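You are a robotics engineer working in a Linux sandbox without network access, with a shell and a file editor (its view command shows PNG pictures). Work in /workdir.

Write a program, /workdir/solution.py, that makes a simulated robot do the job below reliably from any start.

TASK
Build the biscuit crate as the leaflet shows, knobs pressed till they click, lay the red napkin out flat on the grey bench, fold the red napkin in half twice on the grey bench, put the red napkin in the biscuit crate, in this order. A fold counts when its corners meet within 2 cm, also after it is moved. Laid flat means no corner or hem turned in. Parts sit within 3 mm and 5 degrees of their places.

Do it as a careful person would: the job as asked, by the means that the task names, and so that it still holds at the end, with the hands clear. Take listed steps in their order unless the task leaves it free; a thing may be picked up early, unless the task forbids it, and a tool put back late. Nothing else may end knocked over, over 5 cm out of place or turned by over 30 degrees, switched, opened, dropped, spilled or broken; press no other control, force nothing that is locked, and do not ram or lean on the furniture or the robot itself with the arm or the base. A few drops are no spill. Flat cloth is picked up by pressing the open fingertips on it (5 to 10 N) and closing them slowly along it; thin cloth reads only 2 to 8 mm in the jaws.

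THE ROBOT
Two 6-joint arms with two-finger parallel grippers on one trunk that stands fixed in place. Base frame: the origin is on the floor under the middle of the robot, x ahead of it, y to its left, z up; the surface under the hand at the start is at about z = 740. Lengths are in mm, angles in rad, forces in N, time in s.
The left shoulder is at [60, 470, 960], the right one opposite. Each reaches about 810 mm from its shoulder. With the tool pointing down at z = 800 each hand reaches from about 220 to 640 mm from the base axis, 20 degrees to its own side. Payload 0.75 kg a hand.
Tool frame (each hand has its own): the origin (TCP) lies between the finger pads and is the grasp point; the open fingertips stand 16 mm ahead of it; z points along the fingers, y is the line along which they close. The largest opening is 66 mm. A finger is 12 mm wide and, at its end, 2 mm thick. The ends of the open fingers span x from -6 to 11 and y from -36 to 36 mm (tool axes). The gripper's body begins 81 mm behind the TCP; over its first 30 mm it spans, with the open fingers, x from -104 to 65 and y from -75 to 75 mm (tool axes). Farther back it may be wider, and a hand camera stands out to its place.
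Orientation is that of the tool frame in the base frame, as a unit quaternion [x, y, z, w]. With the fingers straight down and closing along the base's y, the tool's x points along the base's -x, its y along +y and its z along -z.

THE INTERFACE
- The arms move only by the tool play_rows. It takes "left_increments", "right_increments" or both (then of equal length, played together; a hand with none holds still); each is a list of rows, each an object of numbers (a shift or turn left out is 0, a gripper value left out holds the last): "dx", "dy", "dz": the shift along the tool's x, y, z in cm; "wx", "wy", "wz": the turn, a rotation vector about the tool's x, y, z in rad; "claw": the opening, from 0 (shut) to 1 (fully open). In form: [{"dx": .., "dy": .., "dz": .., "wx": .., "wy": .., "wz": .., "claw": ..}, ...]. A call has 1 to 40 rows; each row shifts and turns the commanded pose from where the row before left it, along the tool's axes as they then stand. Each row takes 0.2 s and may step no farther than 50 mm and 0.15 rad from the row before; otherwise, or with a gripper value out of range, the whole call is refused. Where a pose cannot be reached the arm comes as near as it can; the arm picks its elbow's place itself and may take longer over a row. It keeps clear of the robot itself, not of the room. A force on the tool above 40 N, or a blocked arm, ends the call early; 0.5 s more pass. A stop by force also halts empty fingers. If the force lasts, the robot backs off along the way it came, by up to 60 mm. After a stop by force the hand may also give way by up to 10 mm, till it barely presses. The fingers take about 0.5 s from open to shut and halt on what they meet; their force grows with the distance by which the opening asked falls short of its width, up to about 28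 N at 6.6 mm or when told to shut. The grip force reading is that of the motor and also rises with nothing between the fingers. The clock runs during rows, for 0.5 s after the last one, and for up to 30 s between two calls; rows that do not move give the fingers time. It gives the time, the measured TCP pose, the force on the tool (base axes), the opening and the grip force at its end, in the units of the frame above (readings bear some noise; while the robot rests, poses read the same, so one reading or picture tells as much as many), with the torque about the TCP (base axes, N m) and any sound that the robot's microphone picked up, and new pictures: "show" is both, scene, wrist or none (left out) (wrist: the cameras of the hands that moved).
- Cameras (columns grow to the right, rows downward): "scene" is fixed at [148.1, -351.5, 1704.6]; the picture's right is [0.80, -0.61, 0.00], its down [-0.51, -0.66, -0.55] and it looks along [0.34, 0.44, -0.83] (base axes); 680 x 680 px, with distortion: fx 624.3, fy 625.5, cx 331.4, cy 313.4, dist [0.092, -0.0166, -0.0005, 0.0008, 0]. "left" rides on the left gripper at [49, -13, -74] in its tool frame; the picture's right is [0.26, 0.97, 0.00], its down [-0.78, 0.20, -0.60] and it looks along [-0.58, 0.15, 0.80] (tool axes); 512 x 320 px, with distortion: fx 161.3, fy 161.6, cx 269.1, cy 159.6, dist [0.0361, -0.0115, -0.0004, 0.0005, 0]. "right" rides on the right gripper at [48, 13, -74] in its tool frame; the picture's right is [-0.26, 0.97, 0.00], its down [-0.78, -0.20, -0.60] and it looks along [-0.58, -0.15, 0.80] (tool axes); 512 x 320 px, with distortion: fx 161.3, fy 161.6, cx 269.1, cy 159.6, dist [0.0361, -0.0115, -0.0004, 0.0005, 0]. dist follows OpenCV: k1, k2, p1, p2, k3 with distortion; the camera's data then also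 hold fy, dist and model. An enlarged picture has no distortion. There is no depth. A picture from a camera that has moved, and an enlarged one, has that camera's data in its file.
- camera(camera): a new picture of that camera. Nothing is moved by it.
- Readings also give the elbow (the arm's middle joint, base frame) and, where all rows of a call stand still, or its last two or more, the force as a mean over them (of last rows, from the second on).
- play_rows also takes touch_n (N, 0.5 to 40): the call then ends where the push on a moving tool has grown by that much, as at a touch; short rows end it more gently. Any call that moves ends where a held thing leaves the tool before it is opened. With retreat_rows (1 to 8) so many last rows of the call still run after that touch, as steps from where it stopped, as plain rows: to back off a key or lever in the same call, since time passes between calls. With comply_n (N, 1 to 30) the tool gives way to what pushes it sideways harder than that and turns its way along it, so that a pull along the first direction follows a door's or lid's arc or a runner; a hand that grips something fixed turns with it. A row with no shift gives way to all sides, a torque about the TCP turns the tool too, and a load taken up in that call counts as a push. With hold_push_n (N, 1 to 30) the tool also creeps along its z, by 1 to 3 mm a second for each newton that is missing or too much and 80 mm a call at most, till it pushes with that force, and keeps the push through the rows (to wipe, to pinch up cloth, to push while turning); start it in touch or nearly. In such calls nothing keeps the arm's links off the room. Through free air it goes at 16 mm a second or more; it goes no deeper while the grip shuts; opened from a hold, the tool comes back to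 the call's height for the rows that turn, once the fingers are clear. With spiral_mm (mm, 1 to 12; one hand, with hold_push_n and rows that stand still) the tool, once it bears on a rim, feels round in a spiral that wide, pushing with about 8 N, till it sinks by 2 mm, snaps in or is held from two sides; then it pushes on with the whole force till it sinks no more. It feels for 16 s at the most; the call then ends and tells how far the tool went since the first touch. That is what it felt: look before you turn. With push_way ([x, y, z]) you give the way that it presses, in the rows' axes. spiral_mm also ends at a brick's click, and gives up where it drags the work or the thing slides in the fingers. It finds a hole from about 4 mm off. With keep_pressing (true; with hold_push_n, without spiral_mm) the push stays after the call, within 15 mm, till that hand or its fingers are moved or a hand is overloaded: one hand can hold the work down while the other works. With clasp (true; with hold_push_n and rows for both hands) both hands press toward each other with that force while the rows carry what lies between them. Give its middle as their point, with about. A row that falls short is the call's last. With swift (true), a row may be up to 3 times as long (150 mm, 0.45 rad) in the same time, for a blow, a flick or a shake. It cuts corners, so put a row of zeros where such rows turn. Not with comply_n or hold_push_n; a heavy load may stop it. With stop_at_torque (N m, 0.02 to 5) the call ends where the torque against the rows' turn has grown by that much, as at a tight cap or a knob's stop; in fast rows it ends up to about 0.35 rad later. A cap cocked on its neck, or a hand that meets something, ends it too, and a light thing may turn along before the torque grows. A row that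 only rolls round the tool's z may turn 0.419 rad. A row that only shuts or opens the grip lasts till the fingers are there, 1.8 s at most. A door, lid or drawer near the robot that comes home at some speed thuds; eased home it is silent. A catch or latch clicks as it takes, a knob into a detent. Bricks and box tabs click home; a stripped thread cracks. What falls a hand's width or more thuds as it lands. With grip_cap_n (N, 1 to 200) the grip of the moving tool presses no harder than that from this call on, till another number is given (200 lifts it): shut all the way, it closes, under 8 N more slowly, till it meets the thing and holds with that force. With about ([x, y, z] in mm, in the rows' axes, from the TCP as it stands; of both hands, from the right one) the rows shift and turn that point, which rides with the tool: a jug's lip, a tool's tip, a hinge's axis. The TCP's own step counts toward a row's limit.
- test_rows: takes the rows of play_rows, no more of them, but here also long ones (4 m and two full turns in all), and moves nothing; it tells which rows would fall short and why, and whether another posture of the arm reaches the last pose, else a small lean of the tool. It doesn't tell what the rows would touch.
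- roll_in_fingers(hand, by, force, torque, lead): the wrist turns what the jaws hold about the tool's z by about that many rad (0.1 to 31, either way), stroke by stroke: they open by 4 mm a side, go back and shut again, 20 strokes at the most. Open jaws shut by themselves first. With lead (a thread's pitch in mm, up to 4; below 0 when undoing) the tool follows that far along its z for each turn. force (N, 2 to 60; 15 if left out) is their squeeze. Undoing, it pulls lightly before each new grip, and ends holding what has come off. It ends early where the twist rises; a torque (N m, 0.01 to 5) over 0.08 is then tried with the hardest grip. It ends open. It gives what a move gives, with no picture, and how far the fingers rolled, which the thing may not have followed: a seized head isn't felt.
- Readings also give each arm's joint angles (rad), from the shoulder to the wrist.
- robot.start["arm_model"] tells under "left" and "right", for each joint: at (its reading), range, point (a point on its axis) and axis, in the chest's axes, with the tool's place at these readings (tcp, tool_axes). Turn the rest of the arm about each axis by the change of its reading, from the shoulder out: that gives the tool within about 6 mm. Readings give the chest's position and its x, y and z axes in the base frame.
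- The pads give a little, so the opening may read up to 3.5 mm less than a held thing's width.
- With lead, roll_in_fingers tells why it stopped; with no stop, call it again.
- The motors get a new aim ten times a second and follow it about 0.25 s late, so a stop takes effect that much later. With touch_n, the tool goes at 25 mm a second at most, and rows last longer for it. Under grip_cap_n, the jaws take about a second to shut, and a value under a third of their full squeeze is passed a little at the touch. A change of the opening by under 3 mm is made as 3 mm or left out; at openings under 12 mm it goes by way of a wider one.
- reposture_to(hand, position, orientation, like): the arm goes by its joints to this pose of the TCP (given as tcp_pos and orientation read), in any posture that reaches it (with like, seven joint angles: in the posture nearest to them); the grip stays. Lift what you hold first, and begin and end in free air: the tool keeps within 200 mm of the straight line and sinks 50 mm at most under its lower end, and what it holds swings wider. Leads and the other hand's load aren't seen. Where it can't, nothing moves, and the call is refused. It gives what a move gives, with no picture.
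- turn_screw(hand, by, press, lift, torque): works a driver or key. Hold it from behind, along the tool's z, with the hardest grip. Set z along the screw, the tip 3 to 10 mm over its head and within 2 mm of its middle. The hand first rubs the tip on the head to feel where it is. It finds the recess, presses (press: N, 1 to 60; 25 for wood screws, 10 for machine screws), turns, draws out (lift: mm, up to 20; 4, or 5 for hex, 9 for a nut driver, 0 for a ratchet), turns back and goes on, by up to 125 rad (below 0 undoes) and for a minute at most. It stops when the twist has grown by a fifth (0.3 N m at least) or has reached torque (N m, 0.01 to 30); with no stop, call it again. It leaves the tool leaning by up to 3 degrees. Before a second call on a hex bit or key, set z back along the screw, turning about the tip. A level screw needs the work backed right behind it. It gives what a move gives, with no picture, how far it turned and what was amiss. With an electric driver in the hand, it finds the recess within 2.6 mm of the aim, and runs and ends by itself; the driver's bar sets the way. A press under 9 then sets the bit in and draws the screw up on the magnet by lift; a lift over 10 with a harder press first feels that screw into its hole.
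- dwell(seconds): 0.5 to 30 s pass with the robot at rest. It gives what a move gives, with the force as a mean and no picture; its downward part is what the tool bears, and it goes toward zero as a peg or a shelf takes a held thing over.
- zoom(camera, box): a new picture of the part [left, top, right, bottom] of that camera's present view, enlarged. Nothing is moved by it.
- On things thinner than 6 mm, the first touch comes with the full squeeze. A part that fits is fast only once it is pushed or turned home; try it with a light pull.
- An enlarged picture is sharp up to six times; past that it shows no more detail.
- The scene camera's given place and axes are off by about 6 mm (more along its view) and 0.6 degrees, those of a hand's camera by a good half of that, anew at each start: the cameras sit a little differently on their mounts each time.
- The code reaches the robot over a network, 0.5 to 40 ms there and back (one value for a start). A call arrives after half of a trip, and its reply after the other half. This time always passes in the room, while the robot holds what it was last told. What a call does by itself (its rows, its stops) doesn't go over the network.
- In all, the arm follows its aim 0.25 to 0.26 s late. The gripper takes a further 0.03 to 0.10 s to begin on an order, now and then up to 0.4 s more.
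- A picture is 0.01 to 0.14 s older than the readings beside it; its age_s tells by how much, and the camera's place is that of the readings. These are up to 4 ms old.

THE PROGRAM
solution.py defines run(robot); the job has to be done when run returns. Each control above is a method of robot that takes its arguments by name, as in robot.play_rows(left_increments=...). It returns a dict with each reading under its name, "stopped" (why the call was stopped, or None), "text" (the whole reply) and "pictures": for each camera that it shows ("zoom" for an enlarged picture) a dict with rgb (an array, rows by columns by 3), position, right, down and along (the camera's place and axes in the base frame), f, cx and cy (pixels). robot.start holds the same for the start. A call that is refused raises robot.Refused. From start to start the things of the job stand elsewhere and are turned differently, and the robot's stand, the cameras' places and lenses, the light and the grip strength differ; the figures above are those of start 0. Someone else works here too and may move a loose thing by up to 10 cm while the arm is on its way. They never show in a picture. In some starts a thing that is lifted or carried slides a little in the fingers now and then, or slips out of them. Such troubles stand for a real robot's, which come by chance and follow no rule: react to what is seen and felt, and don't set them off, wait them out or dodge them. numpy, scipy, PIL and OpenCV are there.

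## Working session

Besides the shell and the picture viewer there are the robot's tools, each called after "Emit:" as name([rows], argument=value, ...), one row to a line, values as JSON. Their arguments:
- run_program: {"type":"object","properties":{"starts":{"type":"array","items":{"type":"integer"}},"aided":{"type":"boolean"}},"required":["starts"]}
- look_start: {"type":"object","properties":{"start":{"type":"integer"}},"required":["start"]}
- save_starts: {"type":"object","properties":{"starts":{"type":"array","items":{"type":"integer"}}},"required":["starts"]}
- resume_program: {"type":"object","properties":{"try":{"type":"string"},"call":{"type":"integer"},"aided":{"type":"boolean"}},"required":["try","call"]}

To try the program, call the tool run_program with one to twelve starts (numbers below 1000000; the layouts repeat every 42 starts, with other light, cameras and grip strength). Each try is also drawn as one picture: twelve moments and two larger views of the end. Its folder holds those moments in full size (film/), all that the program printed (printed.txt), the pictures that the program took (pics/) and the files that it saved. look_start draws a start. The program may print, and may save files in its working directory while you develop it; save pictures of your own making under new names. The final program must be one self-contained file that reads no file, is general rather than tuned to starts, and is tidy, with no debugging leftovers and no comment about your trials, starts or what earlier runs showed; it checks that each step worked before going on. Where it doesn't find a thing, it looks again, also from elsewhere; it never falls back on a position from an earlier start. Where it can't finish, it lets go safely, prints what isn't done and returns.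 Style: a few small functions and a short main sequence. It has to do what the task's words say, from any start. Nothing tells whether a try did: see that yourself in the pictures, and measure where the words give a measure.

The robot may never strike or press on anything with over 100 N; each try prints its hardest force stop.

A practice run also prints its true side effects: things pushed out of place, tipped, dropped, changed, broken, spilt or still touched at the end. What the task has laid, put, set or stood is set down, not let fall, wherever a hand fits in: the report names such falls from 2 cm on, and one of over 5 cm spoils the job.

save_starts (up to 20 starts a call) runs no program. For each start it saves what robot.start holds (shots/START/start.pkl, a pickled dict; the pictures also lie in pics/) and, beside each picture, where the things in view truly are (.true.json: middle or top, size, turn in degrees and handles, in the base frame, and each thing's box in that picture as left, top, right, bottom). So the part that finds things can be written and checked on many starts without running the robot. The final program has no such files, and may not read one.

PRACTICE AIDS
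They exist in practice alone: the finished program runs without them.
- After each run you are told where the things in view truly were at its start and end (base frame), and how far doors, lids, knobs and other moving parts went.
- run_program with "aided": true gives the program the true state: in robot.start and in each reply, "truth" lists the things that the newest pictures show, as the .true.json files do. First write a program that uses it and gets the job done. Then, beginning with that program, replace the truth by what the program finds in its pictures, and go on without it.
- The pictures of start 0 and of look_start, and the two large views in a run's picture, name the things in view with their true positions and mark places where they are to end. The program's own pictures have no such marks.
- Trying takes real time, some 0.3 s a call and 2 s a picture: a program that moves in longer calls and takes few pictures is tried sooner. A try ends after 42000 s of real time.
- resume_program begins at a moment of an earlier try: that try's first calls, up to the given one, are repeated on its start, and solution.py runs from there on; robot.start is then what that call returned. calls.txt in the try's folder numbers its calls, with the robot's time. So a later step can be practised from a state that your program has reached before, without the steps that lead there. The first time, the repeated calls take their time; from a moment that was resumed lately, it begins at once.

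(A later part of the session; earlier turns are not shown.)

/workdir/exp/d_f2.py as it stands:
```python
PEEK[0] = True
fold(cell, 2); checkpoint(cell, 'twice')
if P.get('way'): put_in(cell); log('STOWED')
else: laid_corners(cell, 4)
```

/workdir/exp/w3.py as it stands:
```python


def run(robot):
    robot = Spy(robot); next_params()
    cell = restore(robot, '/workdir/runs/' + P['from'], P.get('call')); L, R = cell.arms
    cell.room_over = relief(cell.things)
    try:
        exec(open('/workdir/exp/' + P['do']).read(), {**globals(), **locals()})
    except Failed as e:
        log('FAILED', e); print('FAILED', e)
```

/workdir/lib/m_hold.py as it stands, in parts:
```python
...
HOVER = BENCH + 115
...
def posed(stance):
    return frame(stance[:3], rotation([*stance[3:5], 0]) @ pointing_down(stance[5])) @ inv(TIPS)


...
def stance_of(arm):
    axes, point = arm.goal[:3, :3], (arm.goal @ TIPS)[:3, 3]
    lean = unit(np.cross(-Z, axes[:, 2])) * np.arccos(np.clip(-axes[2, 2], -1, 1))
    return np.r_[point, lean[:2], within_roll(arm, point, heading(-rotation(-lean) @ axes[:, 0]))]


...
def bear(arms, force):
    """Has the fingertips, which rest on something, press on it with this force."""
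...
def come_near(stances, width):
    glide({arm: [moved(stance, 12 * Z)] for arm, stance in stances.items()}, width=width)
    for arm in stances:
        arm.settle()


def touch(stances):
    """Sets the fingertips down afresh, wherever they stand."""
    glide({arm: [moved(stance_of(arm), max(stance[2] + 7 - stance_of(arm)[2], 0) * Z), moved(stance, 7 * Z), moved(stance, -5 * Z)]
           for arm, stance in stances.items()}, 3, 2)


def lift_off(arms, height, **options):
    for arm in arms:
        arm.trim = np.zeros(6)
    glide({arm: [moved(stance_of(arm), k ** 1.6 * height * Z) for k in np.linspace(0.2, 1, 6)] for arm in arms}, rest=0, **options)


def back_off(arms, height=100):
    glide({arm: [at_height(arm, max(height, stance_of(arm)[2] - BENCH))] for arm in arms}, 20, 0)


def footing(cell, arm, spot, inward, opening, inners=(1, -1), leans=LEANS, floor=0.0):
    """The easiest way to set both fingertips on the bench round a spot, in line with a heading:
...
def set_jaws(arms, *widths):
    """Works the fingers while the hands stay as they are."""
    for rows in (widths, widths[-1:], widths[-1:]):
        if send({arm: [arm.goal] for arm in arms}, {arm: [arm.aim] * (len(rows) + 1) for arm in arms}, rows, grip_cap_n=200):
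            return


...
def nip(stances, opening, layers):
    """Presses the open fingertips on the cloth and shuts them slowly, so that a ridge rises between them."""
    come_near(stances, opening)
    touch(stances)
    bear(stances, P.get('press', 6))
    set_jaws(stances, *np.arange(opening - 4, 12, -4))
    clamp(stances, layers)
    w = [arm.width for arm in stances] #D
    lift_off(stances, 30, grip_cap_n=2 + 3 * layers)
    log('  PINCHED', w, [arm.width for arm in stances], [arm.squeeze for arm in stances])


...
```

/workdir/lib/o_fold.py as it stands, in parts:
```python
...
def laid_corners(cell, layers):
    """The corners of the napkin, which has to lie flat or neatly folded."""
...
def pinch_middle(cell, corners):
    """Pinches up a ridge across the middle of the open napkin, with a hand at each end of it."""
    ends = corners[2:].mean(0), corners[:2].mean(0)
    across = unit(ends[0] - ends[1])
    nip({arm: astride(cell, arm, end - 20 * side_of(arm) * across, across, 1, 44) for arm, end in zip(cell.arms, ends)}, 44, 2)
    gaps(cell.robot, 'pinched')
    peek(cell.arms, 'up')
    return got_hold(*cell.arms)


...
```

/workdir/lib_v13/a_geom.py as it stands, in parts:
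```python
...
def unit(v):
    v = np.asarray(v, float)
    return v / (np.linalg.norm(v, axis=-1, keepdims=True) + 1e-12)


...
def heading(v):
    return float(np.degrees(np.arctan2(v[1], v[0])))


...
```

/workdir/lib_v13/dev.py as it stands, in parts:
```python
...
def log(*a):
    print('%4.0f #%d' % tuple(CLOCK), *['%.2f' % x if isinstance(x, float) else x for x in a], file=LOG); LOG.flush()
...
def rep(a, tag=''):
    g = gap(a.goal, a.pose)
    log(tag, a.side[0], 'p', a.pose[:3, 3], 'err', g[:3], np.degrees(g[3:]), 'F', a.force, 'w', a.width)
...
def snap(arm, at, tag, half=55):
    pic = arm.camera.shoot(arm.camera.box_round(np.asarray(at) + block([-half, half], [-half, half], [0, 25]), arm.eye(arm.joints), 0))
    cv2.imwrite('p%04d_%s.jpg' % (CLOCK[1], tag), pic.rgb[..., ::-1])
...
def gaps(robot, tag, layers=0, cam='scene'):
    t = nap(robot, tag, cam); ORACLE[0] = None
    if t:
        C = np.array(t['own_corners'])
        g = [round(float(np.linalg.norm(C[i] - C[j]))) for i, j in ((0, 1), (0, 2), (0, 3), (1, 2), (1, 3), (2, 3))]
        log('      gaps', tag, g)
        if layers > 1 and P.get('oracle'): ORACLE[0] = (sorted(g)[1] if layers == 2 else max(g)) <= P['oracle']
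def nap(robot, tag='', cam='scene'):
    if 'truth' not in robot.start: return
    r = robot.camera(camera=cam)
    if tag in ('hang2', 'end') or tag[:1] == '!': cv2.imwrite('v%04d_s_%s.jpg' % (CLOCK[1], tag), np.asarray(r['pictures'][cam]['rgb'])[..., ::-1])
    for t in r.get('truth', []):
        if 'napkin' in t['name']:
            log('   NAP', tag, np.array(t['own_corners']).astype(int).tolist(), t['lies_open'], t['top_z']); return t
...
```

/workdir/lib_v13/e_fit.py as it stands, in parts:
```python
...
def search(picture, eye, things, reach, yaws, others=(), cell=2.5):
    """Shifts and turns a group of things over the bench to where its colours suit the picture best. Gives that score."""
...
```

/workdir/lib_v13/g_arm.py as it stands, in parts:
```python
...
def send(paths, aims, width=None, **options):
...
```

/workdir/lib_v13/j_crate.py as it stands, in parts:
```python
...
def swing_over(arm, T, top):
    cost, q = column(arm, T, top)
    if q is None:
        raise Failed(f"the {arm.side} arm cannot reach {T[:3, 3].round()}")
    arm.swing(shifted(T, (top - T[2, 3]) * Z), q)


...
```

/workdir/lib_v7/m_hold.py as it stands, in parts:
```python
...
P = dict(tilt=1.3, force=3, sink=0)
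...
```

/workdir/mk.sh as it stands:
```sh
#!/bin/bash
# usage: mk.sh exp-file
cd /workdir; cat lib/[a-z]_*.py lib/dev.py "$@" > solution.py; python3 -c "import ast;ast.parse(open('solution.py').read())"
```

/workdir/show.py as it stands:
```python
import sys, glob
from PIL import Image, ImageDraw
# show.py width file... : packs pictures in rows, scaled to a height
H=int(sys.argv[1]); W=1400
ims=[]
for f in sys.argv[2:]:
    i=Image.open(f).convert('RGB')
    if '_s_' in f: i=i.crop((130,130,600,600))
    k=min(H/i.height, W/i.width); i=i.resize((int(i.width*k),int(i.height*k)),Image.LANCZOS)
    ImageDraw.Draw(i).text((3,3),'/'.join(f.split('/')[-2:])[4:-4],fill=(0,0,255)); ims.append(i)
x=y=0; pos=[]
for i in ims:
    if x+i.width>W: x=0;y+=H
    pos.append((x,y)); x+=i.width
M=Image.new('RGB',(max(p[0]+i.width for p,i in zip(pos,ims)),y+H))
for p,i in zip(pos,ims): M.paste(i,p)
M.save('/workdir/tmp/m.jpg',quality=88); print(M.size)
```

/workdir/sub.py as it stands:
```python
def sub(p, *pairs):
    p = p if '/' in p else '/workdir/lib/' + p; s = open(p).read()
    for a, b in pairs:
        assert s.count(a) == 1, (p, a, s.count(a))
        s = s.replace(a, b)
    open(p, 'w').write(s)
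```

View /workdir/tmp/m.jpg

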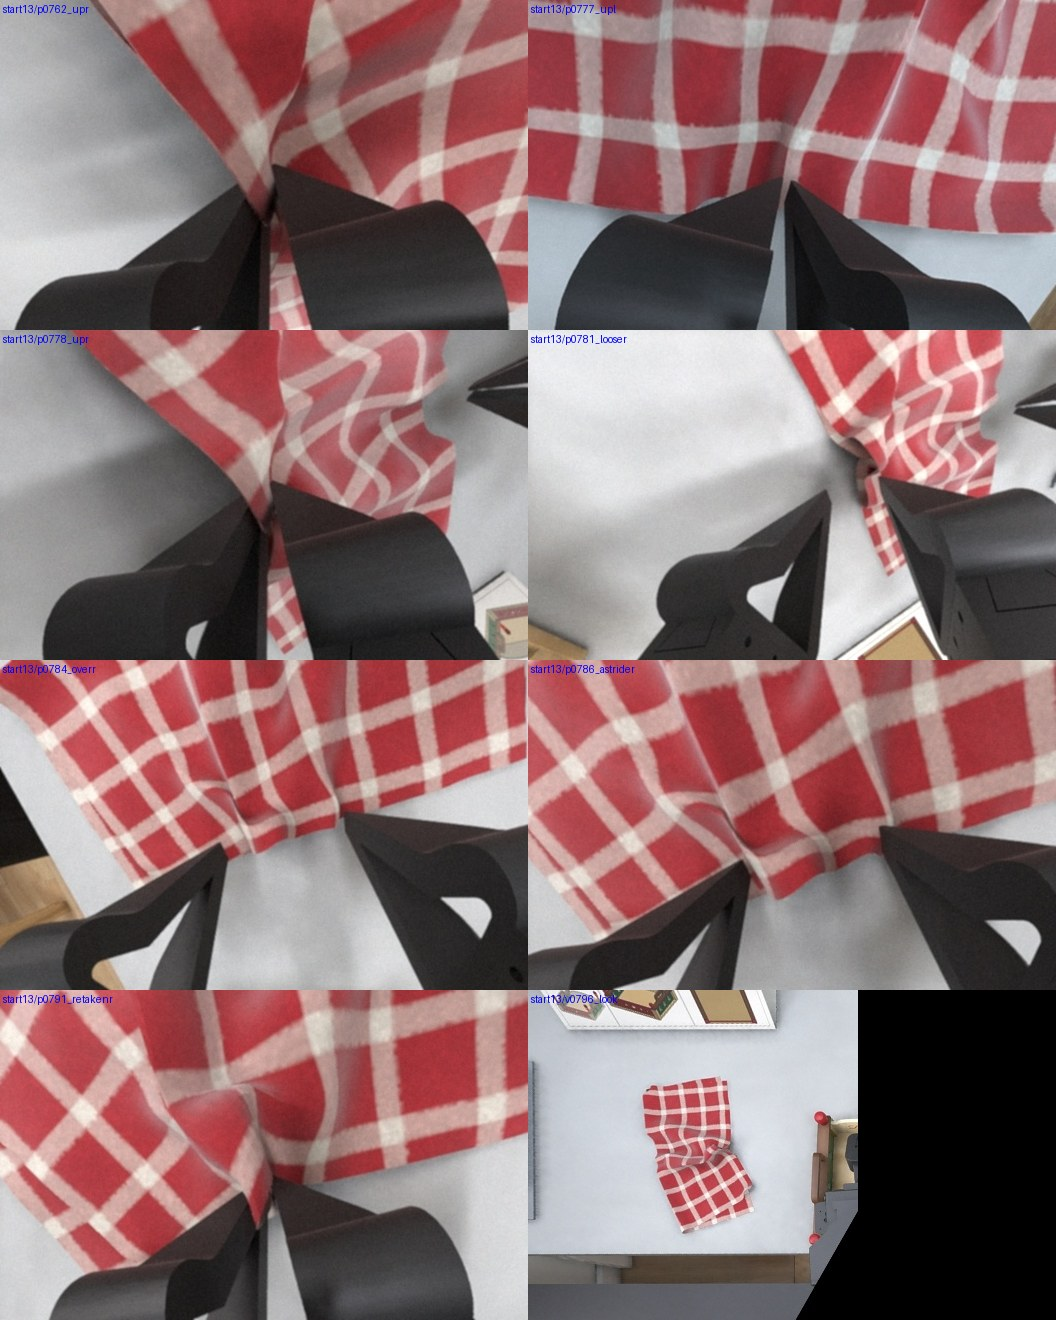

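```bash
cd /workdir; cat > exp/d_p1.py <<'E'
corners = laid_corners(cell, 2)
across = unit(corners[2:].mean(0) - corners[:2].mean(0))
def both():
    C = np.array(nap(robot, '')['own_corners']); return np.linalg.norm(C[0] - C[1]), np.linalg.norm(C[2] - C[3])
globals().update(locals())
for share, press, lean, stepw in P['tests']:
    spot = corners[0] + share * (corners[1] - corners[0]) + 22 * across
    _, stance, R.inner = footing(cell, R, spot, heading(across) - 90, 44, [1], [lean])
    swing_over(R, posed(stance), HOVER)
    before = both()
    come_near({R: stance}, 44); touch({R: stance}); bear([R], press); rep(R, 'pressed')
    set_jaws([R], *np.arange(40, 12, -stepw)); set_jaws([R], 3.0); rep(R, 'shut')
    after = both(); w = R.width, R.squeeze
    lift_off([R], 12, grip_cap_n=14)
    log('RESULT', share, press, lean, stepw, 'gathered', np.subtract(before, after), np.subtract(before, both()), w, R.width, R.squeeze)
    snap(R, stance_of(R)[:3] - 8 * Z, 'up', 40)
    touch({R: stance}); bear([R], 3); set_jaws([R], *np.arange(12, 49, 6)); lift_off([R], 40); back_off([R])
E
echo '[{"from":"101_start13/once725.pkl","call":743,"do":"d_p1.py","oracle":24,"tests":[[0.5,14,0.3,4],[0.72,24,0.3,4],[0.28,10,0.0,4]]}]' > tmp/params.json; sed -i 's/exec(open(.\/workdir\/exp\/. + P\[.do.\]).read(), {\*\*globals(), \*\*locals()})/exec(open("\/workdir\/exp\/" + P["do"]).read(), {**globals(), **locals()})/' exp/w3.py; sed -i '/^globals().update/d' exp/d_p1.py; ./mk.sh exp/w3.py; cat > lr.sh <<'E'
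d=$(ls -dt runs/*/ | head -1); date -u; echo $d; grep -v "TRUTH\|left the tool${1:+\|$1}" $d/log.txt | cut -c1-200
E
chmod +x lr.sh
```

```text
(no output)
```

Emit:
resume_program(try="101_start13", call=743, aided=true)

```text
start 13: the program ran to its end; ended at 1063 s after 60 calls; force stops 0; side effects: none; picture: runs/104_start13/film.png
truly, at the start (base frame, mm): crate base middle [464.0, 87.0, 779.0], turned -101.0 degrees; green fir side middle [499.0, 437.0, 773.0], turned 0.0 degrees; red star side middle [499.0, 402.0, 773.0], turned 0.0 degrees; cream arched side middle [499.0, 367.0, 784.0], turned 0.0 degrees; green fir side middle [500.0, 332.0, 773.0], turned 0.0 degrees; handle rail middle [499.0, 518.0, 781.0], turned 0.0 degrees; handle rail middle [499.0, 475.0, 781.0], turned 0.0 degrees; red corner knob middle [296.0, 506.0, 751.0], turned -63.0 degrees; red corner knob middle [282.0, 429.0, 751.0], turned -5.0 degrees; red corner knob middle [377.0, 285.0, 751.0], turned -68.0 degrees; red corner knob middle [286.0, 331.0, 751.0], turned 159.0 degrees; red napkin middle [483.0, -229.0, 757.0], its own corners [[441.0, -255.0, 740.0], [388.0, -229.0, 757.0], [434.0, -199.0, 771.0], [572.0, -304.0, 741.0]], 25% lying open; grey bench top [645.0, 30.0, 740.0], turned 90.0 degrees; biscuit crate top [464.0, 87.0, 749.0], turned -101.0 degrees; crate parts board middle [474.0, 422.0, 750.0], turned -90.0 degrees
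truly, at the end (base frame, mm): crate base middle [370.0, -406.0, 779.0], turned -93.0 degrees; green fir side middle [364.0, -521.0, 775.0], turned 177.0 degrees; red star side middle [255.0, -401.0, 775.0], turned -93.0 degrees; cream arched side middle [485.0, -410.0, 786.0], turned 87.0 degrees; green fir side middle [375.0, -291.0, 775.0], turned -3.0 degrees; handle rail middle [364.0, -521.0, 821.0], turned 177.0 degrees; handle rail middle [375.0, -291.0, 822.0], turned -3.0 degrees; red corner knob middle [249.0, -515.0, 823.0], turned 47.0 degrees; red corner knob middle [490.0, -296.0, 823.0], turned 63.0 degrees; red corner knob middle [479.0, -526.0, 823.0], turned -50.0 degrees; red corner knob middle [260.0, -286.0, 823.0], turned 121.0 degrees; red napkin middle [447.0, -15.0, 742.0], its own corners [[606.0, -95.0, 742.0], [299.0, -99.0, 754.0], [289.0, -101.0, 741.0], [605.0, -89.0, 741.0]], 49% lying open; grey bench top [645.0, 30.0, 740.0], turned 90.0 degrees; crate parts board middle [474.0, 422.0, 750.0], turned -90.0 degrees; biscuit crate leaflet middle [795.0, 30.0, 873.0], turned -90.0 degrees
```

```bash
cd /workdir; ./lr.sh
```

```text
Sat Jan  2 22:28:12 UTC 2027
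runs/104_start13/
   0 #0 PARAMS {'from': '101_start13/once725.pkl', 'call': 743, 'do': 'd_p1.py', 'oracle': 24, 'tests': [[0.5, 14, 0.3, 4], [0.72, 24, 0.3, 4], [0.28, 10, 0.0, 4]]}
 980 #748    NAP laid2 [[619, -71, 742], [290, -78, 754], [283, -84, 741], [617, -69, 741]] 0.50 757.00
 980 #748       gaps laid2 [329, 336, 3, 16, 327, 334]
 980 #748 NEAT 2 [ 5.5  7.4 11.2 15.2] squares 33 regular 32 [ 4.6  4.8  5.1  5.1  5.9 11.9]
 982 #750    NAP  [[619, -71, 742], [290, -78, 754], [283, -84, 741], [617, -69, 741]] 0.50 757.00
 990 #754 pressed r p [454.6 -53.6 757.8] err [-0.4  2.  -0.3] [ 0.3 -0.1  0.1] F [ 9.7  8.1 22. ] w 44.20
 998 #756 shut r p [454.3 -53.9 757.9] err [-0.7  1.7 -0.2] [ 0.3 -0.1  0.2] F [ 3.1  1.4 22.8] w 7.30
 998 #757    NAP  [[600, -86, 742], [314, -95, 754], [307, -101, 741], [598, -83, 741]] 0.47 756.00
1001 #760    NAP  [[597, -89, 742], [310, -95, 754], [303, -101, 741], [597, -84, 741]] 0.47 763.00
1001 #760 RESULT 0.50 14 0.30 4 gathered [42.9 42.8] [42.  39.8] (7.3, 8.1) 2.60 0.00
1013 #768    NAP  [[611, -81, 742], [312, -94, 754], [302, -101, 741], [610, -76, 741]] 0.49 759.00
1020 #772 pressed r p [530.9 -52.6 758.1] err [ 1.6  0.1 -0.4] [ 0.2 -0.  -0.3] F [-14.3 -10.7  28.9] w 44.20
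1026 #775 shut r p [528.8 -52.7 758.8] err [-0.3 -0.4  0.5] [-0.2  0.1  0.1] F [-11.4  -8.2   1.3] w 2.60
1026 #776    NAP  [[585, -92, 752], [308, -94, 754], [299, -100, 741], [585, -89, 741]] 0.47 765.00
1028 #778    NAP  [[584, -98, 742], [308, -94, 754], [298, -100, 741], [584, -93, 741]] 0.47 768.00
1028 #778 RESULT 0.72 24 0.30 4 gathered [22.5 22.8] [23.2 22.9] (2.6, 29.6) 4.30 1.80
1040 #787    NAP  [[602, -93, 742], [307, -94, 754], [298, -100, 741], [600, -89, 741]] 0.48 765.00
1048 #791 pressed r p [380.5 -53.8 757.5] err [ 0.2  0.3 -0.1] [ 0.1 -0.2  0. ] F [ 4.7  5.2 20. ] w 43.90
1052 #794 shut r p [379.6 -53.  757.8] err [-0.   0.3  0.2] [0. 0. 0.] F [ 1.3  1.9 -0.1] w 2.60
1052 #795    NAP  [[607, -93, 742], [323, -94, 758], [300, -101, 741], [605, -89, 741]] 0.48 762.00
1054 #797    NAP  [[606, -95, 742], [318, -99, 758], [295, -103, 741], [605, -89, 741]] 0.47 771.00
1054 #797 RESULT 0.28 10 0.00 4 gathered [10.8 -3. ] [ 6.8 -8.1] (2.6, 1.2) 2.30 0.50
```

```bash
cd /workdir; python3 show.py 450 runs/104_start13/p*.jpg; grep -h "JAM" -B1 -A2 runs/101_start*/log.txt | grep -v "left the tool" | grep -A1 "JAM" | grep -v "^--" | paste - - | cut -c1-150 | grep PINCHED | head -40
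```

```text
(720, 1350)
1220 #929   JAM left 6.80	1230 #932   PINCHED [2.6, 3.5] [2.4, 2.6] [1.4, 0.8]
1780 #1268   JAM left 7.30	1785 #1271   PINCHED [2.4, 3.3] [2.4, 2.9] [3.6, 0.7]
 662 #590   JAM right 10.00	 666 #592   PINCHED [9.4] [12.6] [6.8]
```

View /workdir/tmp/m.jpg

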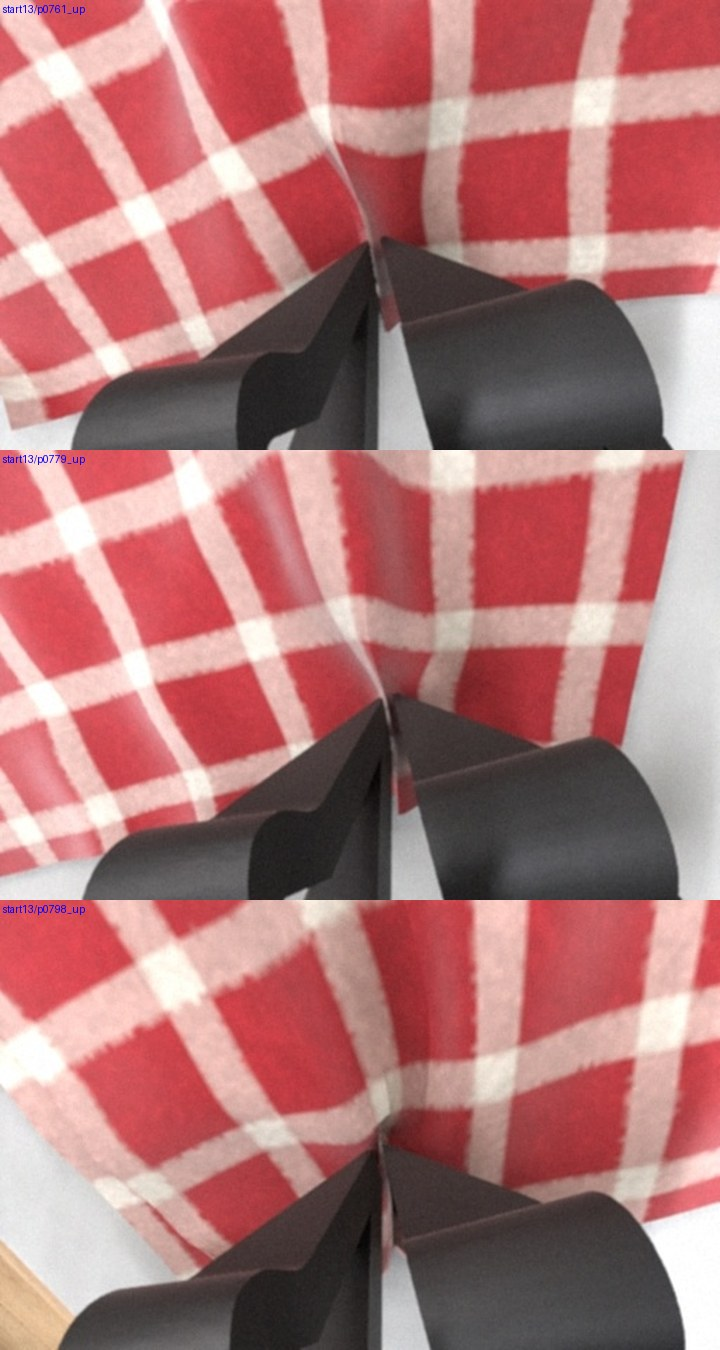

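```bash
cd /workdir; cat > tmp/f2.py <<'E'
import glob,re,sys,numpy as np
for f in sorted(glob.glob('runs/%s_start*/log.txt'%sys.argv[1])):
    L=[l for l in open(f) if 'left the tool' not in l]
    for i,l in enumerate(L):
        if 'NAP pinched' in l:
            j=max(k for k in range(i) if 'NAP laid' in L[k])
            C0,C1=[np.array(eval(re.search(r'\[\[.*\]\]',x).group())) for x in (L[j],l)]
            lay=L[j].split('laid')[1][0]
            d=lambda C:[round(np.linalg.norm(C[a]-C[b])) for a,b in ((0,1),(0,2),(0,3),(1,2),(1,3),(2,3))]
            out=[x.split('out')[1].strip() for x in L[i:i+16] if 'gaps out' in x]
            txt=' '.join(x.split('#')[1].split(None,1)[1].strip() for x in L[j:i] if re.search('clamp|JAM|PINCHED',x))
            if lay==sys.argv[2]: print(f.split('/')[1], l.split()[1], d(C0), np.subtract(d(C0),d(C1)), txt, out)
E
python3 tmp/f2.py 101 2; python3 tmp/f2.py '09?' 2;  python3 tmp/f2.py '100' 2
```

```text
101_start13 #757 [329, 336, 3, 16, 327, 334] [ 44  35 -17  -5  27  18] clamp [(2.6, 29.0), (2.6, 0.8)] PINCHED [2.6, 2.6] [4.3, 2.6] [2.7, 1.0] ['[42, 79, 103, 44, 80, 42]']
101_start16 #1077 [332, 340, 21, 9, 322, 330] [15 31 -7 -2 23 39] clamp [(3.6, 5.0), (2.7, 1.0)] PINCHED [3.6, 2.7] [3.6, 2.5] [4.5, 1.2] ['[81, 109, 104, 152, 150, 7]']
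101_start16 #1249 [333, 341, 16, 10, 322, 331] [39 31  6 -7 18 11] clamp [(3.4, 15.0), (3.4, 0.1)] PINCHED [3.4, 3.4] [3.4, 3.2] [0.1, 0.3] []
101_start16 #1272 [296, 312, 8, 17, 304, 320] [ 50  49 -17  -2  35  34] clamp [(4.4, 5.2), (2.7, 1.8)] PINCHED [4.4, 2.7] [3.0, 2.5] [1.3, 1.4] ['[14, 88, 182, 88, 184, 98]']
101_start18 #1037 [322, 337, 9, 21, 315, 330] [43 36 -4 -3 30 24] clamp [(3.4, 9.6), (3.8, 0.0)] PINCHED [3.4, 3.8] [3.4, 3.6] [8.9, 0.0] []
101_start18 #1060 [280, 301, 12, 24, 285, 306] [ 37  35 -10  -2  33  30] clamp [(3.8, 3.9), (3.8, 0.6)] PINCHED [3.8, 3.8] [3.6, 2.5] [3.1, 32.8] ['[35, 21, 26, 40, 39, 27]']
101_start2 #979 [335, 338, 3, 4, 332, 335] [ 48  36 -14 -14  32  21] clamp [(2.4, 30.1), (2.4, 1.1)] PINCHED [2.4, 2.4] [2.4, 2.4] [30.1, 0.5] ['[5, 103, 75, 104, 78, 56]']
101_start22 #989 [327, 333, 4, 13, 323, 329] [41 41  3  1 36 36] clamp [(7.8, 6.6), (3.5, 4.7)] JAM left 7.80 PINCHED [4.1, 3.5] [5.0, 3.2] [3.9, 3.3] ['[13, 5, 3, 15, 13, 4]']
101_start29 #1032 [313, 329, 5, 22, 318, 333] [40 43  1  1 45 47] clamp [(2.4, 33.1), (3.4, 1.5)] PINCHED [2.4, 3.4] [2.6, 3.4] [33.0, 1.1] ['[10, 11, 22, 21, 20, 25]']
101_start29 #1266 [8, 340, 334, 335, 329, 13] [ 4 51 49 50 48  3] clamp [(2.4, 33.2), (9.2, 15.1)] JAM right 9.20 PINCHED [2.4, 4.0] [2.4, 3.6] [33.6, 5.6] ['[11, 30, 28, 24, 23, 13]']
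101_start7 #1363 [13, 329, 328, 327, 326, 8] [-5 34 21 44 31 -4] clamp [(2.7, 26.2), (2.4, 1.0)] PINCHED [2.7, 2.4] [2.7, 2.7] [27.0, 0.5] ['[116, 118, 91, 39, 138, 113]']
101_start9 #917 [331, 338, 6, 8, 326, 333] [23 35 -8 -2 29 42] clamp [(2.9, 28.0), (2.6, 0.9)] PINCHED [2.9, 2.6] [2.9, 2.6] [28.0, 1.0] ['[26, 107, 108, 81, 83, 4]']
101_start9 #1100 [333, 337, 4, 4, 329, 333] [ 65  56 -36 -10  28  18] clamp [(2.5, 0.5), (2.6, 1.7)] PINCHED [2.5, 2.6] [2.5, 2.5] [0.1, 0.9] []
097_start14 #334 [2, 332, 333, 331, 332, 5] [-10  33  44  23  34  -8] PINCHED [2.5, 2.9] [4.3, 2.9] [4.5, 0.6] ['[107, 76, 12, 37, 96, 64]']
097_start25 #381 [332, 331, 10, 3, 323, 322] [47 48 -1 -1 48 49] PINCHED [4.1, 4.1] [4.3, 4.1] [4.0, 5.8] ['[8, 7, 14, 2, 17, 17]']
```

```bash
cd /workdir; cp lib/o_fold.py tmp/o_fold_scoop.py; cp lib_v13/o_fold.py lib_v13/m_hold.py lib/; python3 - <<'E'
from sub import sub
sub('m_hold.py',("bear(stances, P.get('press', 6))","bear(stances, 6 if layers < 4 else P.get('press', 14))"))
sub('o_fold.py',("across = unit(ends[0] - ends[1])\n","across = unit(ends[0] - ends[1])\n    ends = ends + P.get('dx', 0) * X #D\n"))
E
echo '[{"from":"101_start13/once725.pkl","call":743,"do":"d_f2.py","oracle":24,"way":"B","press":14}]' > tmp/params.json; ./mk.sh exp/w3.py
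```

```text
(no output)
```

Emit:
resume_program(try="101_start13", call=743, aided=true)

```text
start 13: the program ran to its end; ended at 1032 s after 39 calls; force stops 0; side effects: none; picture: runs/105_start13/film.png
truly, at the start (base frame, mm): crate base middle [464.0, 87.0, 779.0], turned -101.0 degrees; green fir side middle [499.0, 437.0, 773.0], turned 0.0 degrees; red star side middle [499.0, 402.0, 773.0], turned 0.0 degrees; cream arched side middle [499.0, 367.0, 784.0], turned 0.0 degrees; green fir side middle [500.0, 332.0, 773.0], turned 0.0 degrees; handle rail middle [499.0, 518.0, 781.0], turned 0.0 degrees; handle rail middle [499.0, 475.0, 781.0], turned 0.0 degrees; red corner knob middle [296.0, 506.0, 751.0], turned -63.0 degrees; red corner knob middle [282.0, 429.0, 751.0], turned -5.0 degrees; red corner knob middle [377.0, 285.0, 751.0], turned -68.0 degrees; red corner knob middle [286.0, 331.0, 751.0], turned 159.0 degrees; red napkin middle [483.0, -229.0, 757.0], its own corners [[441.0, -255.0, 740.0], [388.0, -229.0, 757.0], [434.0, -199.0, 771.0], [572.0, -304.0, 741.0]], 25% lying open; grey bench top [645.0, 30.0, 740.0], turned 90.0 degrees; biscuit crate top [464.0, 87.0, 749.0], turned -101.0 degrees; crate parts board middle [474.0, 422.0, 750.0], turned -90.0 degrees
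truly, at the end (base frame, mm): crate base middle [370.0, -406.0, 779.0], turned -93.0 degrees; green fir side middle [364.0, -521.0, 775.0], turned 177.0 degrees; red star side middle [255.0, -401.0, 775.0], turned -93.0 degrees; cream arched side middle [485.0, -410.0, 786.0], turned 87.0 degrees; green fir side middle [375.0, -291.0, 775.0], turned -3.0 degrees; handle rail middle [364.0, -521.0, 821.0], turned 177.0 degrees; handle rail middle [375.0, -291.0, 822.0], turned -3.0 degrees; red corner knob middle [249.0, -515.0, 823.0], turned 47.0 degrees; red corner knob middle [490.0, -296.0, 823.0], turned 63.0 degrees; red corner knob middle [479.0, -526.0, 823.0], turned -50.0 degrees; red corner knob middle [260.0, -286.0, 823.0], turned 121.0 degrees; red napkin middle [428.0, 13.0, 747.0], its own corners [[498.0, -94.0, 741.0], [470.0, -66.0, 741.0], [500.0, -11.0, 741.0], [524.0, 10.0, 741.0]], 30% lying open; grey bench top [645.0, 30.0, 740.0], turned 90.0 degrees; crate parts board middle [474.0, 422.0, 750.0], turned -90.0 degrees
FAILED the napkin is not neatly folded
```

```bash
cd /workdir; ./lr.sh
```

```text
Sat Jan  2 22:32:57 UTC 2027
runs/105_start13/
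   0 #0 PARAMS {'from': '101_start13/once725.pkl', 'call': 743, 'do': 'd_f2.py', 'oracle': 24, 'way': 'B', 'press': 14}
 980 #748    NAP laid2 [[619, -71, 742], [290, -78, 754], [283, -84, 741], [617, -69, 741]] 0.50 757.00
 980 #748       gaps laid2 [329, 336, 3, 16, 327, 334]
 980 #748 NEAT 2 [ 5.5  7.4 11.2 15.2] squares 33 regular 32 [ 4.6  4.8  5.1  5.1  5.9 11.8]
 999 #758   clamp [(2.6, 26.9), (2.3, 1.2)]
1002 #761   PINCHED [2.6, 2.3] [2.6, 2.3] [25.0, 1.5]
1002 #762    NAP pinched [[592, -71, 742], [307, -72, 754], [288, -73, 741], [603, -60, 741]] 0.45 786.00
1002 #762       gaps pinched [285, 304, 16, 23, 297, 315]
1002 #763     up l p [441.1  90.  782.3] err [-2.8  1.9 -4.2] [ 0.4  0.5 -0. ] F [ 4.1 -4.1 -5. ] w 2.60
1002 #764     up r p [452.  -57.7 784.6] err [-1.5 -0.9 -3.6] [-0.2  0.2  0.1] F [10.8  9.4 -6. ] w 2.30
1014 #770    NAP hung [[580, -93, 773], [534, -72, 777], [502, -20, 741], [535, -11, 741]] 0.10 940.00
1014 #770       gaps hung [51, 112, 99, 71, 71, 34]
1022 #773    NAP down [[497, -95, 741], [470, -66, 741], [500, -11, 741], [524, 10, 741]] 0.29 771.00
1022 #773       gaps down [40, 84, 108, 63, 93, 32]
1022 #774     down l p [349.6  72.4 768.7] err [ 1.5 -0.1 -2.4] [ 0.3 -0.1  0. ] F [ 6.6 -9.4 -5.2] w 4.00
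1022 #775     down r p [349.9 -71.1 767.6] err [ 1.7  1.4 -3.5] [-0.1  0.1 -0. ] F [ 7.2  8.  -5.8] w 2.60
1026 #778    NAP out [[498, -94, 741], [470, -66, 741], [500, -11, 741], [524, 10, 741]] 0.30 770.00
1026 #778       gaps out [40, 83, 107, 63, 93, 32]
1026 #778 CHECKPOINT twice
1031 #782    NAP laid4 [[498, -94, 741], [470, -66, 741], [500, -11, 741], [524, 10, 741]] 0.30 770.00
1031 #782       gaps laid4 [40, 83, 107, 63, 93, 32]
1031 #782 NEAT 4 [ 1.   4.5 52.  53.5] squares 18 regular 15 [ 5.   7.3  7.4  9.4 11.2 11.3]
1031 #782 FAILED the napkin is not neatly folded
```

```bash
cd /workdir; grep -n "STOP\|pressed\|shut\|RESULT" runs/104_start13/log.txt | cut -c1-170; echo; grep "STOP\|clamp" runs/105_start13/log.txt | cut -c1-170; cat > tmp/f3.py <<'E'
import glob,re,sys
for f in sorted(glob.glob('runs/%s_start*/log.txt'%sys.argv[1])):
    L=list(open(f))
    for i,l in enumerate(L):
        if 'NAP pinched' in l:
            j=max(k for k in range(i) if 'NAP laid' in L[k]); lay=L[j].split('laid')[1][0]
            out=[x.split('out')[1].strip() for x in L[i:i+30] if 'gaps out' in x][:1]
            st=[x.split('#')[0].strip()+':'+re.search(r'row (\d+) \((\w)',x).expand(r'\1\2') for x in L[j:i] if 'left the tool' in x]
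            if lay==sys.argv[2]: print(f.split('/')[1], l.split()[1], st, out)
E
python3 tmp/f3.py 101 2; python3 tmp/f3.py 097 2; echo; python3 tmp/f3.py 101 1
```

```text
12: 990 #754 pressed r p [454.6 -53.6 757.8] err [-0.4  2.  -0.3] [ 0.3 -0.1  0.1] F [ 9.7  8.1 22. ] w 44.20
13: 998 #756 shut r p [454.3 -53.9 757.9] err [-0.7  1.7 -0.2] [ 0.3 -0.1  0.2] F [ 3.1  1.4 22.8] w 7.30
15:1000 #758    STOP play_rows stopped in row 2 (right hand): the held thing left the tool; the commanded pose is now the measured one
17:1001 #760 RESULT 0.50 14 0.30 4 gathered [42.9 42.8] [42.  39.8] (7.3, 8.1) 2.60 0.00
19:1020 #772 pressed r p [530.9 -52.6 758.1] err [ 1.6  0.1 -0.4] [ 0.2 -0.  -0.3] F [-14.3 -10.7  28.9] w 44.20
20:1023 #773    STOP play_rows stopped in row 5 (right hand): the held thing left the tool; the commanded pose is now the measured one
21:1026 #775 shut r p [528.8 -52.7 758.8] err [-0.3 -0.4  0.5] [-0.2  0.1  0.1] F [-11.4  -8.2   1.3] w 2.60
24:1028 #778 RESULT 0.72 24 0.30 4 gathered [22.5 22.8] [23.2 22.9] (2.6, 29.6) 4.30 1.80
25:1029 #780    STOP play_rows stopped in row 3 (right hand): the held thing left the tool; the commanded pose is now the measured one
27:1048 #791 pressed r p [380.5 -53.8 757.5] err [ 0.2  0.3 -0.1] [ 0.1 -0.2  0. ] F [ 4.7  5.2 20. ] w 43.90
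28:1050 #792    STOP play_rows stopped in row 3 (right hand): the held thing left the tool; the commanded pose is now the measured one
29:1052 #794 shut r p [379.6 -53.  757.8] err [-0.   0.3  0.2] [0. 0. 0.] F [ 1.3  1.9 -0.1] w 2.60
32:1054 #797 RESULT 0.28 10 0.00 4 gathered [10.8 -3. ] [ 6.8 -8.1] (2.6, 1.2) 2.30 0.50

 995 #756    STOP play_rows stopped in row 4 (right hand): the held thing left the tool; the commanded pose is now the measured one
 999 #758   clamp [(2.6, 26.9), (2.3, 1.2)]
 999 #759    STOP play_rows stopped in row 1 (left hand): the held thing left the tool; the commanded pose is now the measured one
1000 #760    STOP play_rows stopped in row 2 (left hand): the held thing left the tool; the commanded pose is now the measured one
1004 #765    STOP play_rows stopped in row 2 (left hand): the held thing left the tool; the commanded pose is now the measured one
1006 #766    STOP play_rows stopped in row 2 (left hand): the held thing left the tool; the commanded pose is now the measured one
1006 #767    STOP play_rows stopped in row 2 (left hand): the held thing left the tool; the commanded pose is now the measured one
1015 #771    STOP play_rows stopped in row 1 (left hand): the held thing left the tool; the commanded pose is now the measured one
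101_start13 #757 ['991:5r', '999:1l', '1000:1l', '1000:1l'] ['[42, 79, 103, 44, 80, 42]']
101_start16 #1077 ['1607:1r'] ['[81, 109, 104, 152, 150, 7]']
101_start16 #1249 ['1913:7r', '1917:4l'] ['[14, 88, 182, 88, 184, 98]']
101_start16 #1272 ['1947:1r', '1950:6l'] ['[14, 88, 182, 88, 184, 98]']
101_start18 #1037 ['1520:7r'] ['[35, 21, 26, 40, 39, 27]']
101_start18 #1060 ['1555:7r', '1560:6l'] ['[35, 21, 26, 40, 39, 27]']
101_start2 #979 ['1305:1l'] ['[5, 103, 75, 104, 78, 56]']
101_start22 #989 ['1413:2l', '1414:1l', '1417:2l'] ['[13, 5, 3, 15, 13, 4]']
101_start29 #1032 ['1546:5r', '1548:1l'] ['[10, 11, 22, 21, 20, 25]']
101_start29 #1266 ['1978:7r', '1981:1l', '1987:2r', '1989:1r'] ['[11, 30, 28, 24, 23, 13]']
101_start7 #1363 ['1816:7r', '1818:1l'] ['[116, 118, 91, 39, 138, 113]']
101_start9 #917 ['1245:7r', '1248:1l'] ['[26, 107, 108, 81, 83, 4]']
101_start9 #1100 ['1576:7r'] []
097_start14 #334 ['453:8r', '454:2l'] ['[107, 76, 12, 37, 96, 64]']
097_start25 #381 ['615:11l'] ['[8, 7, 14, 2, 17, 17]']

101_start13 #713 ['924:4l'] ['[332, 341, 4, 17, 329, 338]']
101_start16 #1031 ['1529:1r'] ['[335, 343, 24, 8, 325, 332]']
101_start16 #1202 ['1836:1l'] ['[333, 343, 17, 11, 322, 332]']
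101_start18 #847 ['1163:1l'] ['[7, 337, 321, 330, 314, 30]']
101_start18 #991 ['1444:1r'] ['[325, 339, 9, 20, 318, 332]']
101_start2 #933 ['1229:4r'] ['[337, 339, 4, 4, 333, 335]']
101_start2 #1272 ['1784:3r'] []
101_start22 #940 ['1331:1l'] ['[330, 336, 5, 13, 325, 331]']
101_start29 #739 ['968:1r'] ['[30, 346, 333, 328, 315, 13]']
101_start29 #989 ['1478:1r'] ['[315, 331, 6, 22, 319, 335]']
101_start29 #1220 ['1909:1r'] ['[9, 340, 337, 334, 331, 12]']
101_start4 #1057 ['1505:1r', '1506:1l'] ['[324, 337, 6, 26, 319, 332]']
101_start4 #1265 ['1879:1l'] ['[4, 338, 316, 335, 313, 35]']
101_start7 #1141 ['1414:1l'] ['[323, 328, 27, 6, 321, 325]']
101_start7 #1316 ['1741:1l'] ['[13, 331, 331, 330, 330, 6]']
101_start9 #874 [] ['[333, 340, 6, 8, 329, 336]']
101_start9 #1058 ['1508:1l'] ['[335, 338, 3, 3, 332, 335]']
```

```bash
cd /workdir; python3 - <<'E'
from sub import sub
sub('m_hold.py',('''    """Works the fingers while the hands stay as they are."""
    for rows in (widths, widths[-1:], widths[-1:]):
        if send({arm: [arm.goal] for arm in arms}, {arm: [arm.aim] * (len(rows) + 1) for arm in arms}, rows, grip_cap_n=200):
            return
''','''    """Works the fingers step by step while the hands stay as they are.
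    Cloth that shifts in the fingers may stop a step and end the hands' push, which is then given again."""
    goals, aims = {arm: [arm.goal] for arm in arms}, {arm: arm.aim for arm in arms}
    hold = lambda rows, width=None: send(goals, {arm: [arm.aim] + [aims[arm]] * rows for arm in arms}, width, grip_cap_n=200)
    for width in widths:
        for _ in range(3):
            if hold(1, width):
                break
            log('   jaws stopped', width, [arm.width for arm in arms])
            hold(2)
            if all(abs(arm.width - width) < 3 for arm in arms):
                break
'''))
E
echo '[{"from":"101_start13/once725.pkl","call":743,"do":"d_f2.py","oracle":24,"way":"B","press":8}]' > tmp/params.json; ./mk.sh exp/w3.py; cat > lr.sh <<'E'
d=$(ls -dt runs/*/ | head -1); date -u; echo $d; grep -v "TRUTH${1:+\|$1}" $d/log.txt | sed 's/the held thing left the tool.*/left/' | cut -c1-200
E
```

```text
(no output)
```

Emit:
resume_program(try="101_start13", call=743, aided=true)

```text
start 13: the program ran to its end; ended at 1075 s after 71 calls; force stops 0; side effects: none; picture: runs/106_start13/film.png
truly, at the start (base frame, mm): crate base middle [464.0, 87.0, 779.0], turned -101.0 degrees; green fir side middle [499.0, 437.0, 773.0], turned 0.0 degrees; red star side middle [499.0, 402.0, 773.0], turned 0.0 degrees; cream arched side middle [499.0, 367.0, 784.0], turned 0.0 degrees; green fir side middle [500.0, 332.0, 773.0], turned 0.0 degrees; handle rail middle [499.0, 518.0, 781.0], turned 0.0 degrees; handle rail middle [499.0, 475.0, 781.0], turned 0.0 degrees; red corner knob middle [296.0, 506.0, 751.0], turned -63.0 degrees; red corner knob middle [282.0, 429.0, 751.0], turned -5.0 degrees; red corner knob middle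 [377.0, 285.0, 751.0], turned -68.0 degrees; red corner knob middle [286.0, 331.0, 751.0], turned 159.0 degrees; red napkin middle [483.0, -229.0, 757.0], its own corners [[441.0, -255.0, 740.0], [388.0, -229.0, 757.0], [434.0, -199.0, 771.0], [572.0, -304.0, 741.0]], 25% lying open; grey bench top [645.0, 30.0, 740.0], turned 90.0 degrees; biscuit crate top [464.0, 87.0, 749.0], turned -101.0 degrees; crate parts board middle [474.0, 422.0, 750.0], turned -90.0 degrees
truly, at the end (base frame, mm): crate base middle [370.0, -406.0, 779.0], turned -93.0 degrees; green fir side middle [364.0, -521.0, 775.0], turned 177.0 degrees; red star side middle [255.0, -401.0, 775.0], turned -93.0 degrees; cream arched side middle [485.0, -410.0, 786.0], turned 87.0 degrees; green fir side middle [375.0, -291.0, 775.0], turned -3.0 degrees; handle rail middle [364.0, -521.0, 821.0], turned 177.0 degrees; handle rail middle [375.0, -291.0, 822.0], turned -3.0 degrees; red corner knob middle [249.0, -515.0, 823.0], turned 47.0 degrees; red corner knob middle [490.0, -296.0, 823.0], turned 63.0 degrees; red corner knob middle [479.0, -526.0, 823.0], turned -50.0 degrees; red corner knob middle [260.0, -286.0, 823.0], turned 121.0 degrees; red napkin middle [397.0, -13.0, 743.0], its own corners [[478.0, -87.0, 750.0], [440.0, -76.0, 741.0], [488.0, -82.0, 742.0], [493.0, -76.0, 741.0]], 27% lying open; grey bench top [645.0, 30.0, 740.0], turned 90.0 degrees; crate parts board middle [474.0, 422.0, 750.0], turned -90.0 degrees
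FAILED the napkin is not neatly folded
```

```bash
cd /workdir; ./lr.sh
```

```text
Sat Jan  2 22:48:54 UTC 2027
runs/106_start13/
   0 #0 PARAMS {'from': '101_start13/once725.pkl', 'call': 743, 'do': 'd_f2.py', 'oracle': 24, 'way': 'B', 'press': 8}
 980 #748    NAP laid2 [[619, -71, 742], [290, -78, 754], [283, -84, 741], [617, -69, 741]] 0.50 757.00
 980 #748       gaps laid2 [329, 336, 3, 16, 327, 334]
 980 #748 NEAT 2 [ 5.5  7.4 11.2 15.2] squares 33 regular 32 [ 4.6  4.8  5.1  5.1  5.9 11.8]
1004 #763    STOP play_rows stopped in row 1 (left hand): left
1004 #763    jaws stopped 3.00 [4.0, 2.6]
1004 #764    STOP play_rows stopped in row 2 (left hand): left
1004 #764   clamp [(4.0, 4.3), (2.6, 0.6)]
1006 #765    STOP play_rows stopped in row 2 (left hand): left
1006 #766    STOP play_rows stopped in row 1 (left hand): left
1009 #767   PINCHED [4.0, 2.6] [4.0, 2.6] [5.7, 0.1]
1009 #768    NAP pinched [[592, -72, 741], [306, -73, 754], [289, -75, 741], [605, -57, 741]] 0.45 788.00
1009 #768       gaps pinched [286, 303, 20, 21, 300, 317]
1009 #769     up l p [442.   89.8 783.5] err [-2.5  1.7 -3.1] [ 0.4  0.5 -0. ] F [ 2.5 -2.5 -5.4] w 4.00
1009 #770     up r p [452.3 -58.  782.9] err [-2.2 -1.1 -5.1] [-0.7  0.5 -0.1] F [ 9.   7.9 -5.9] w 2.60
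1016 #776    NAP laid2 [[592, -71, 741], [305, -73, 754], [289, -75, 741], [605, -57, 741]] 0.45 773.00
1016 #776       gaps laid2 [287, 303, 19, 21, 301, 317]
1016 #776 NEAT 2 [  8.3  12.6 -28.  -12. ] squares 29 regular 29 [4.  4.3 4.4 4.5 4.7 7.2]
1044 #791   clamp [(7.3, 7.0), (7.3, 3.6)]
1044 #791   JAM left 7.30
1046 #793   JAM right 7.30
1050 #796    STOP play_rows stopped in row 4 (left hand): left
1052 #797   PINCHED [4.0, 4.0] [3.0, 3.3] [1.8, 3.7]
1052 #798    NAP pinched [[568, -63, 742], [321, -70, 754], [302, -72, 741], [586, -49, 741]] 0.40 802.00
1052 #798       gaps pinched [247, 266, 23, 23, 266, 285]
1052 #799     up l p [440.  96. 782.] err [-4.4  0.9 -4.7] [ 0.3  0.3 -0.3] F [ 6.8 -7.  -5.6] w 3.00
1052 #800     up r p [450.  -54.  786.3] err [-1.8  1.1 -2. ] [-0.6  0.3  0.3] F [ 4.6  4.8 -4.1] w 3.30
1058 #803    NAP hung [[566, -86, 787], [529, -73, 794], [555, -79, 767], [556, -73, 767]] 0.07 956.00
1058 #803       gaps hung [40, 24, 26, 38, 38, 6]
1065 #805    NAP down [[478, -87, 750], [440, -76, 741], [488, -83, 742], [493, -76, 741]] 0.22 786.00
1065 #805       gaps down [41, 13, 21, 49, 53, 9]
1065 #806     down l p [349.8  75.8 769.7] err [ 1.6  0.6 -1.4] [-0.1 -0.1 -0.1] F [ 6.7 -9.6  0.4] w 3.60
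1065 #807     down r p [346.9 -74.7 769.6] err [-1.2  0.5 -1.5] [-0.4  0.1 -0.1] F [ 6.9  7.7 -4.9] w 3.30
1070 #810    NAP out [[478, -87, 750], [440, -76, 741], [488, -82, 742], [493, -76, 741]] 0.27 763.00
1070 #810       gaps out [41, 14, 21, 48, 53, 8]
1070 #810 CHECKPOINT twice
1074 #814    NAP laid4 [[478, -87, 750], [440, -76, 741], [488, -82, 742], [493, -76, 741]] 0.27 763.00
1074 #814       gaps laid4 [41, 14, 21, 48, 53, 8]
1074 #814 NEAT 4 [ 6.7  7.9  8.8 16.7] squares 21 regular 20 [ 4.4  5.   5.6  6.2  8.6 11.1]
1074 #814 FAILED the napkin is not neatly folded
```

```bash
cd /workdir; python3 - <<'E'
from sub import sub
sub('m_hold.py',('''    set_jaws(stances, *np.arange(opening - 4, 12, -4))
''','''    [rep(arm, '  pressed') for arm in stances] #D
    set_jaws(stances, *np.arange(opening - 4, 12, -4))
    [rep(arm, '  gathered') for arm in stances] #D
    gaps(next(iter(stances)).robot, 'gathered')
'''))
E
echo '[{"from":"101_start13/once725.pkl","call":743,"do":"d_f2.py","oracle":24,"way":"B","press":15}]' > tmp/params.json; ./mk.sh exp/w3.py
```

```text
(no output)
```

Emit:
resume_program(try="101_start13", call=743, aided=true)

```text
start 13: the program ran to its end; ended at 1037 s after 42 calls; force stops 0; side effects: none; picture: runs/107_start13/film.png
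truly, at the start (base frame, mm): crate base middle [464.0, 87.0, 779.0], turned -101.0 degrees; green fir side middle [499.0, 437.0, 773.0], turned 0.0 degrees; red star side middle [499.0, 402.0, 773.0], turned 0.0 degrees; cream arched side middle [499.0, 367.0, 784.0], turned 0.0 degrees; green fir side middle [500.0, 332.0, 773.0], turned 0.0 degrees; handle rail middle [499.0, 518.0, 781.0], turned 0.0 degrees; handle rail middle [499.0, 475.0, 781.0], turned 0.0 degrees; red corner knob middle [296.0, 506.0, 751.0], turned -63.0 degrees; red corner knob middle [282.0, 429.0, 751.0], turned -5.0 degrees; red corner knob middle [377.0, 285.0, 751.0], turned -68.0 degrees; red corner knob middle [286.0, 331.0, 751.0], turned 159.0 degrees; red napkin middle [483.0, -229.0, 757.0], its own corners [[441.0, -255.0, 740.0], [388.0, -229.0, 757.0], [434.0, -199.0, 771.0], [572.0, -304.0, 741.0]], 25% lying open; grey bench top [645.0, 30.0, 740.0], turned 90.0 degrees; biscuit crate top [464.0, 87.0, 749.0], turned -101.0 degrees; crate parts board middle [474.0, 422.0, 750.0], turned -90.0 degrees
truly, at the end (base frame, mm): crate base middle [370.0, -406.0, 779.0], turned -93.0 degrees; green fir side middle [364.0, -521.0, 775.0], turned 177.0 degrees; red star side middle [255.0, -401.0, 775.0], turned -93.0 degrees; cream arched side middle [485.0, -410.0, 786.0], turned 87.0 degrees; green fir side middle [375.0, -291.0, 775.0], turned -3.0 degrees; handle rail middle [364.0, -521.0, 821.0], turned 177.0 degrees; handle rail middle [375.0, -291.0, 822.0], turned -3.0 degrees; red corner knob middle [249.0, -515.0, 823.0], turned 47.0 degrees; red corner knob middle [490.0, -296.0, 823.0], turned 63.0 degrees; red corner knob middle [479.0, -526.0, 823.0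], turned -50.0 degrees; red corner knob middle [260.0, -286.0, 823.0], turned 121.0 degrees; red napkin middle [421.0, -2.0, 751.0], its own corners [[492.0, -104.0, 741.0], [456.0, -42.0, 741.0], [506.0, 0.0, 740.0], [497.0, -28.0, 741.0]], 28% lying open; grey bench top [645.0, 30.0, 740.0], turned 90.0 degrees; crate parts board middle [474.0, 422.0, 750.0], turned -90.0 degrees
FAILED the napkin is not neatly folded
```

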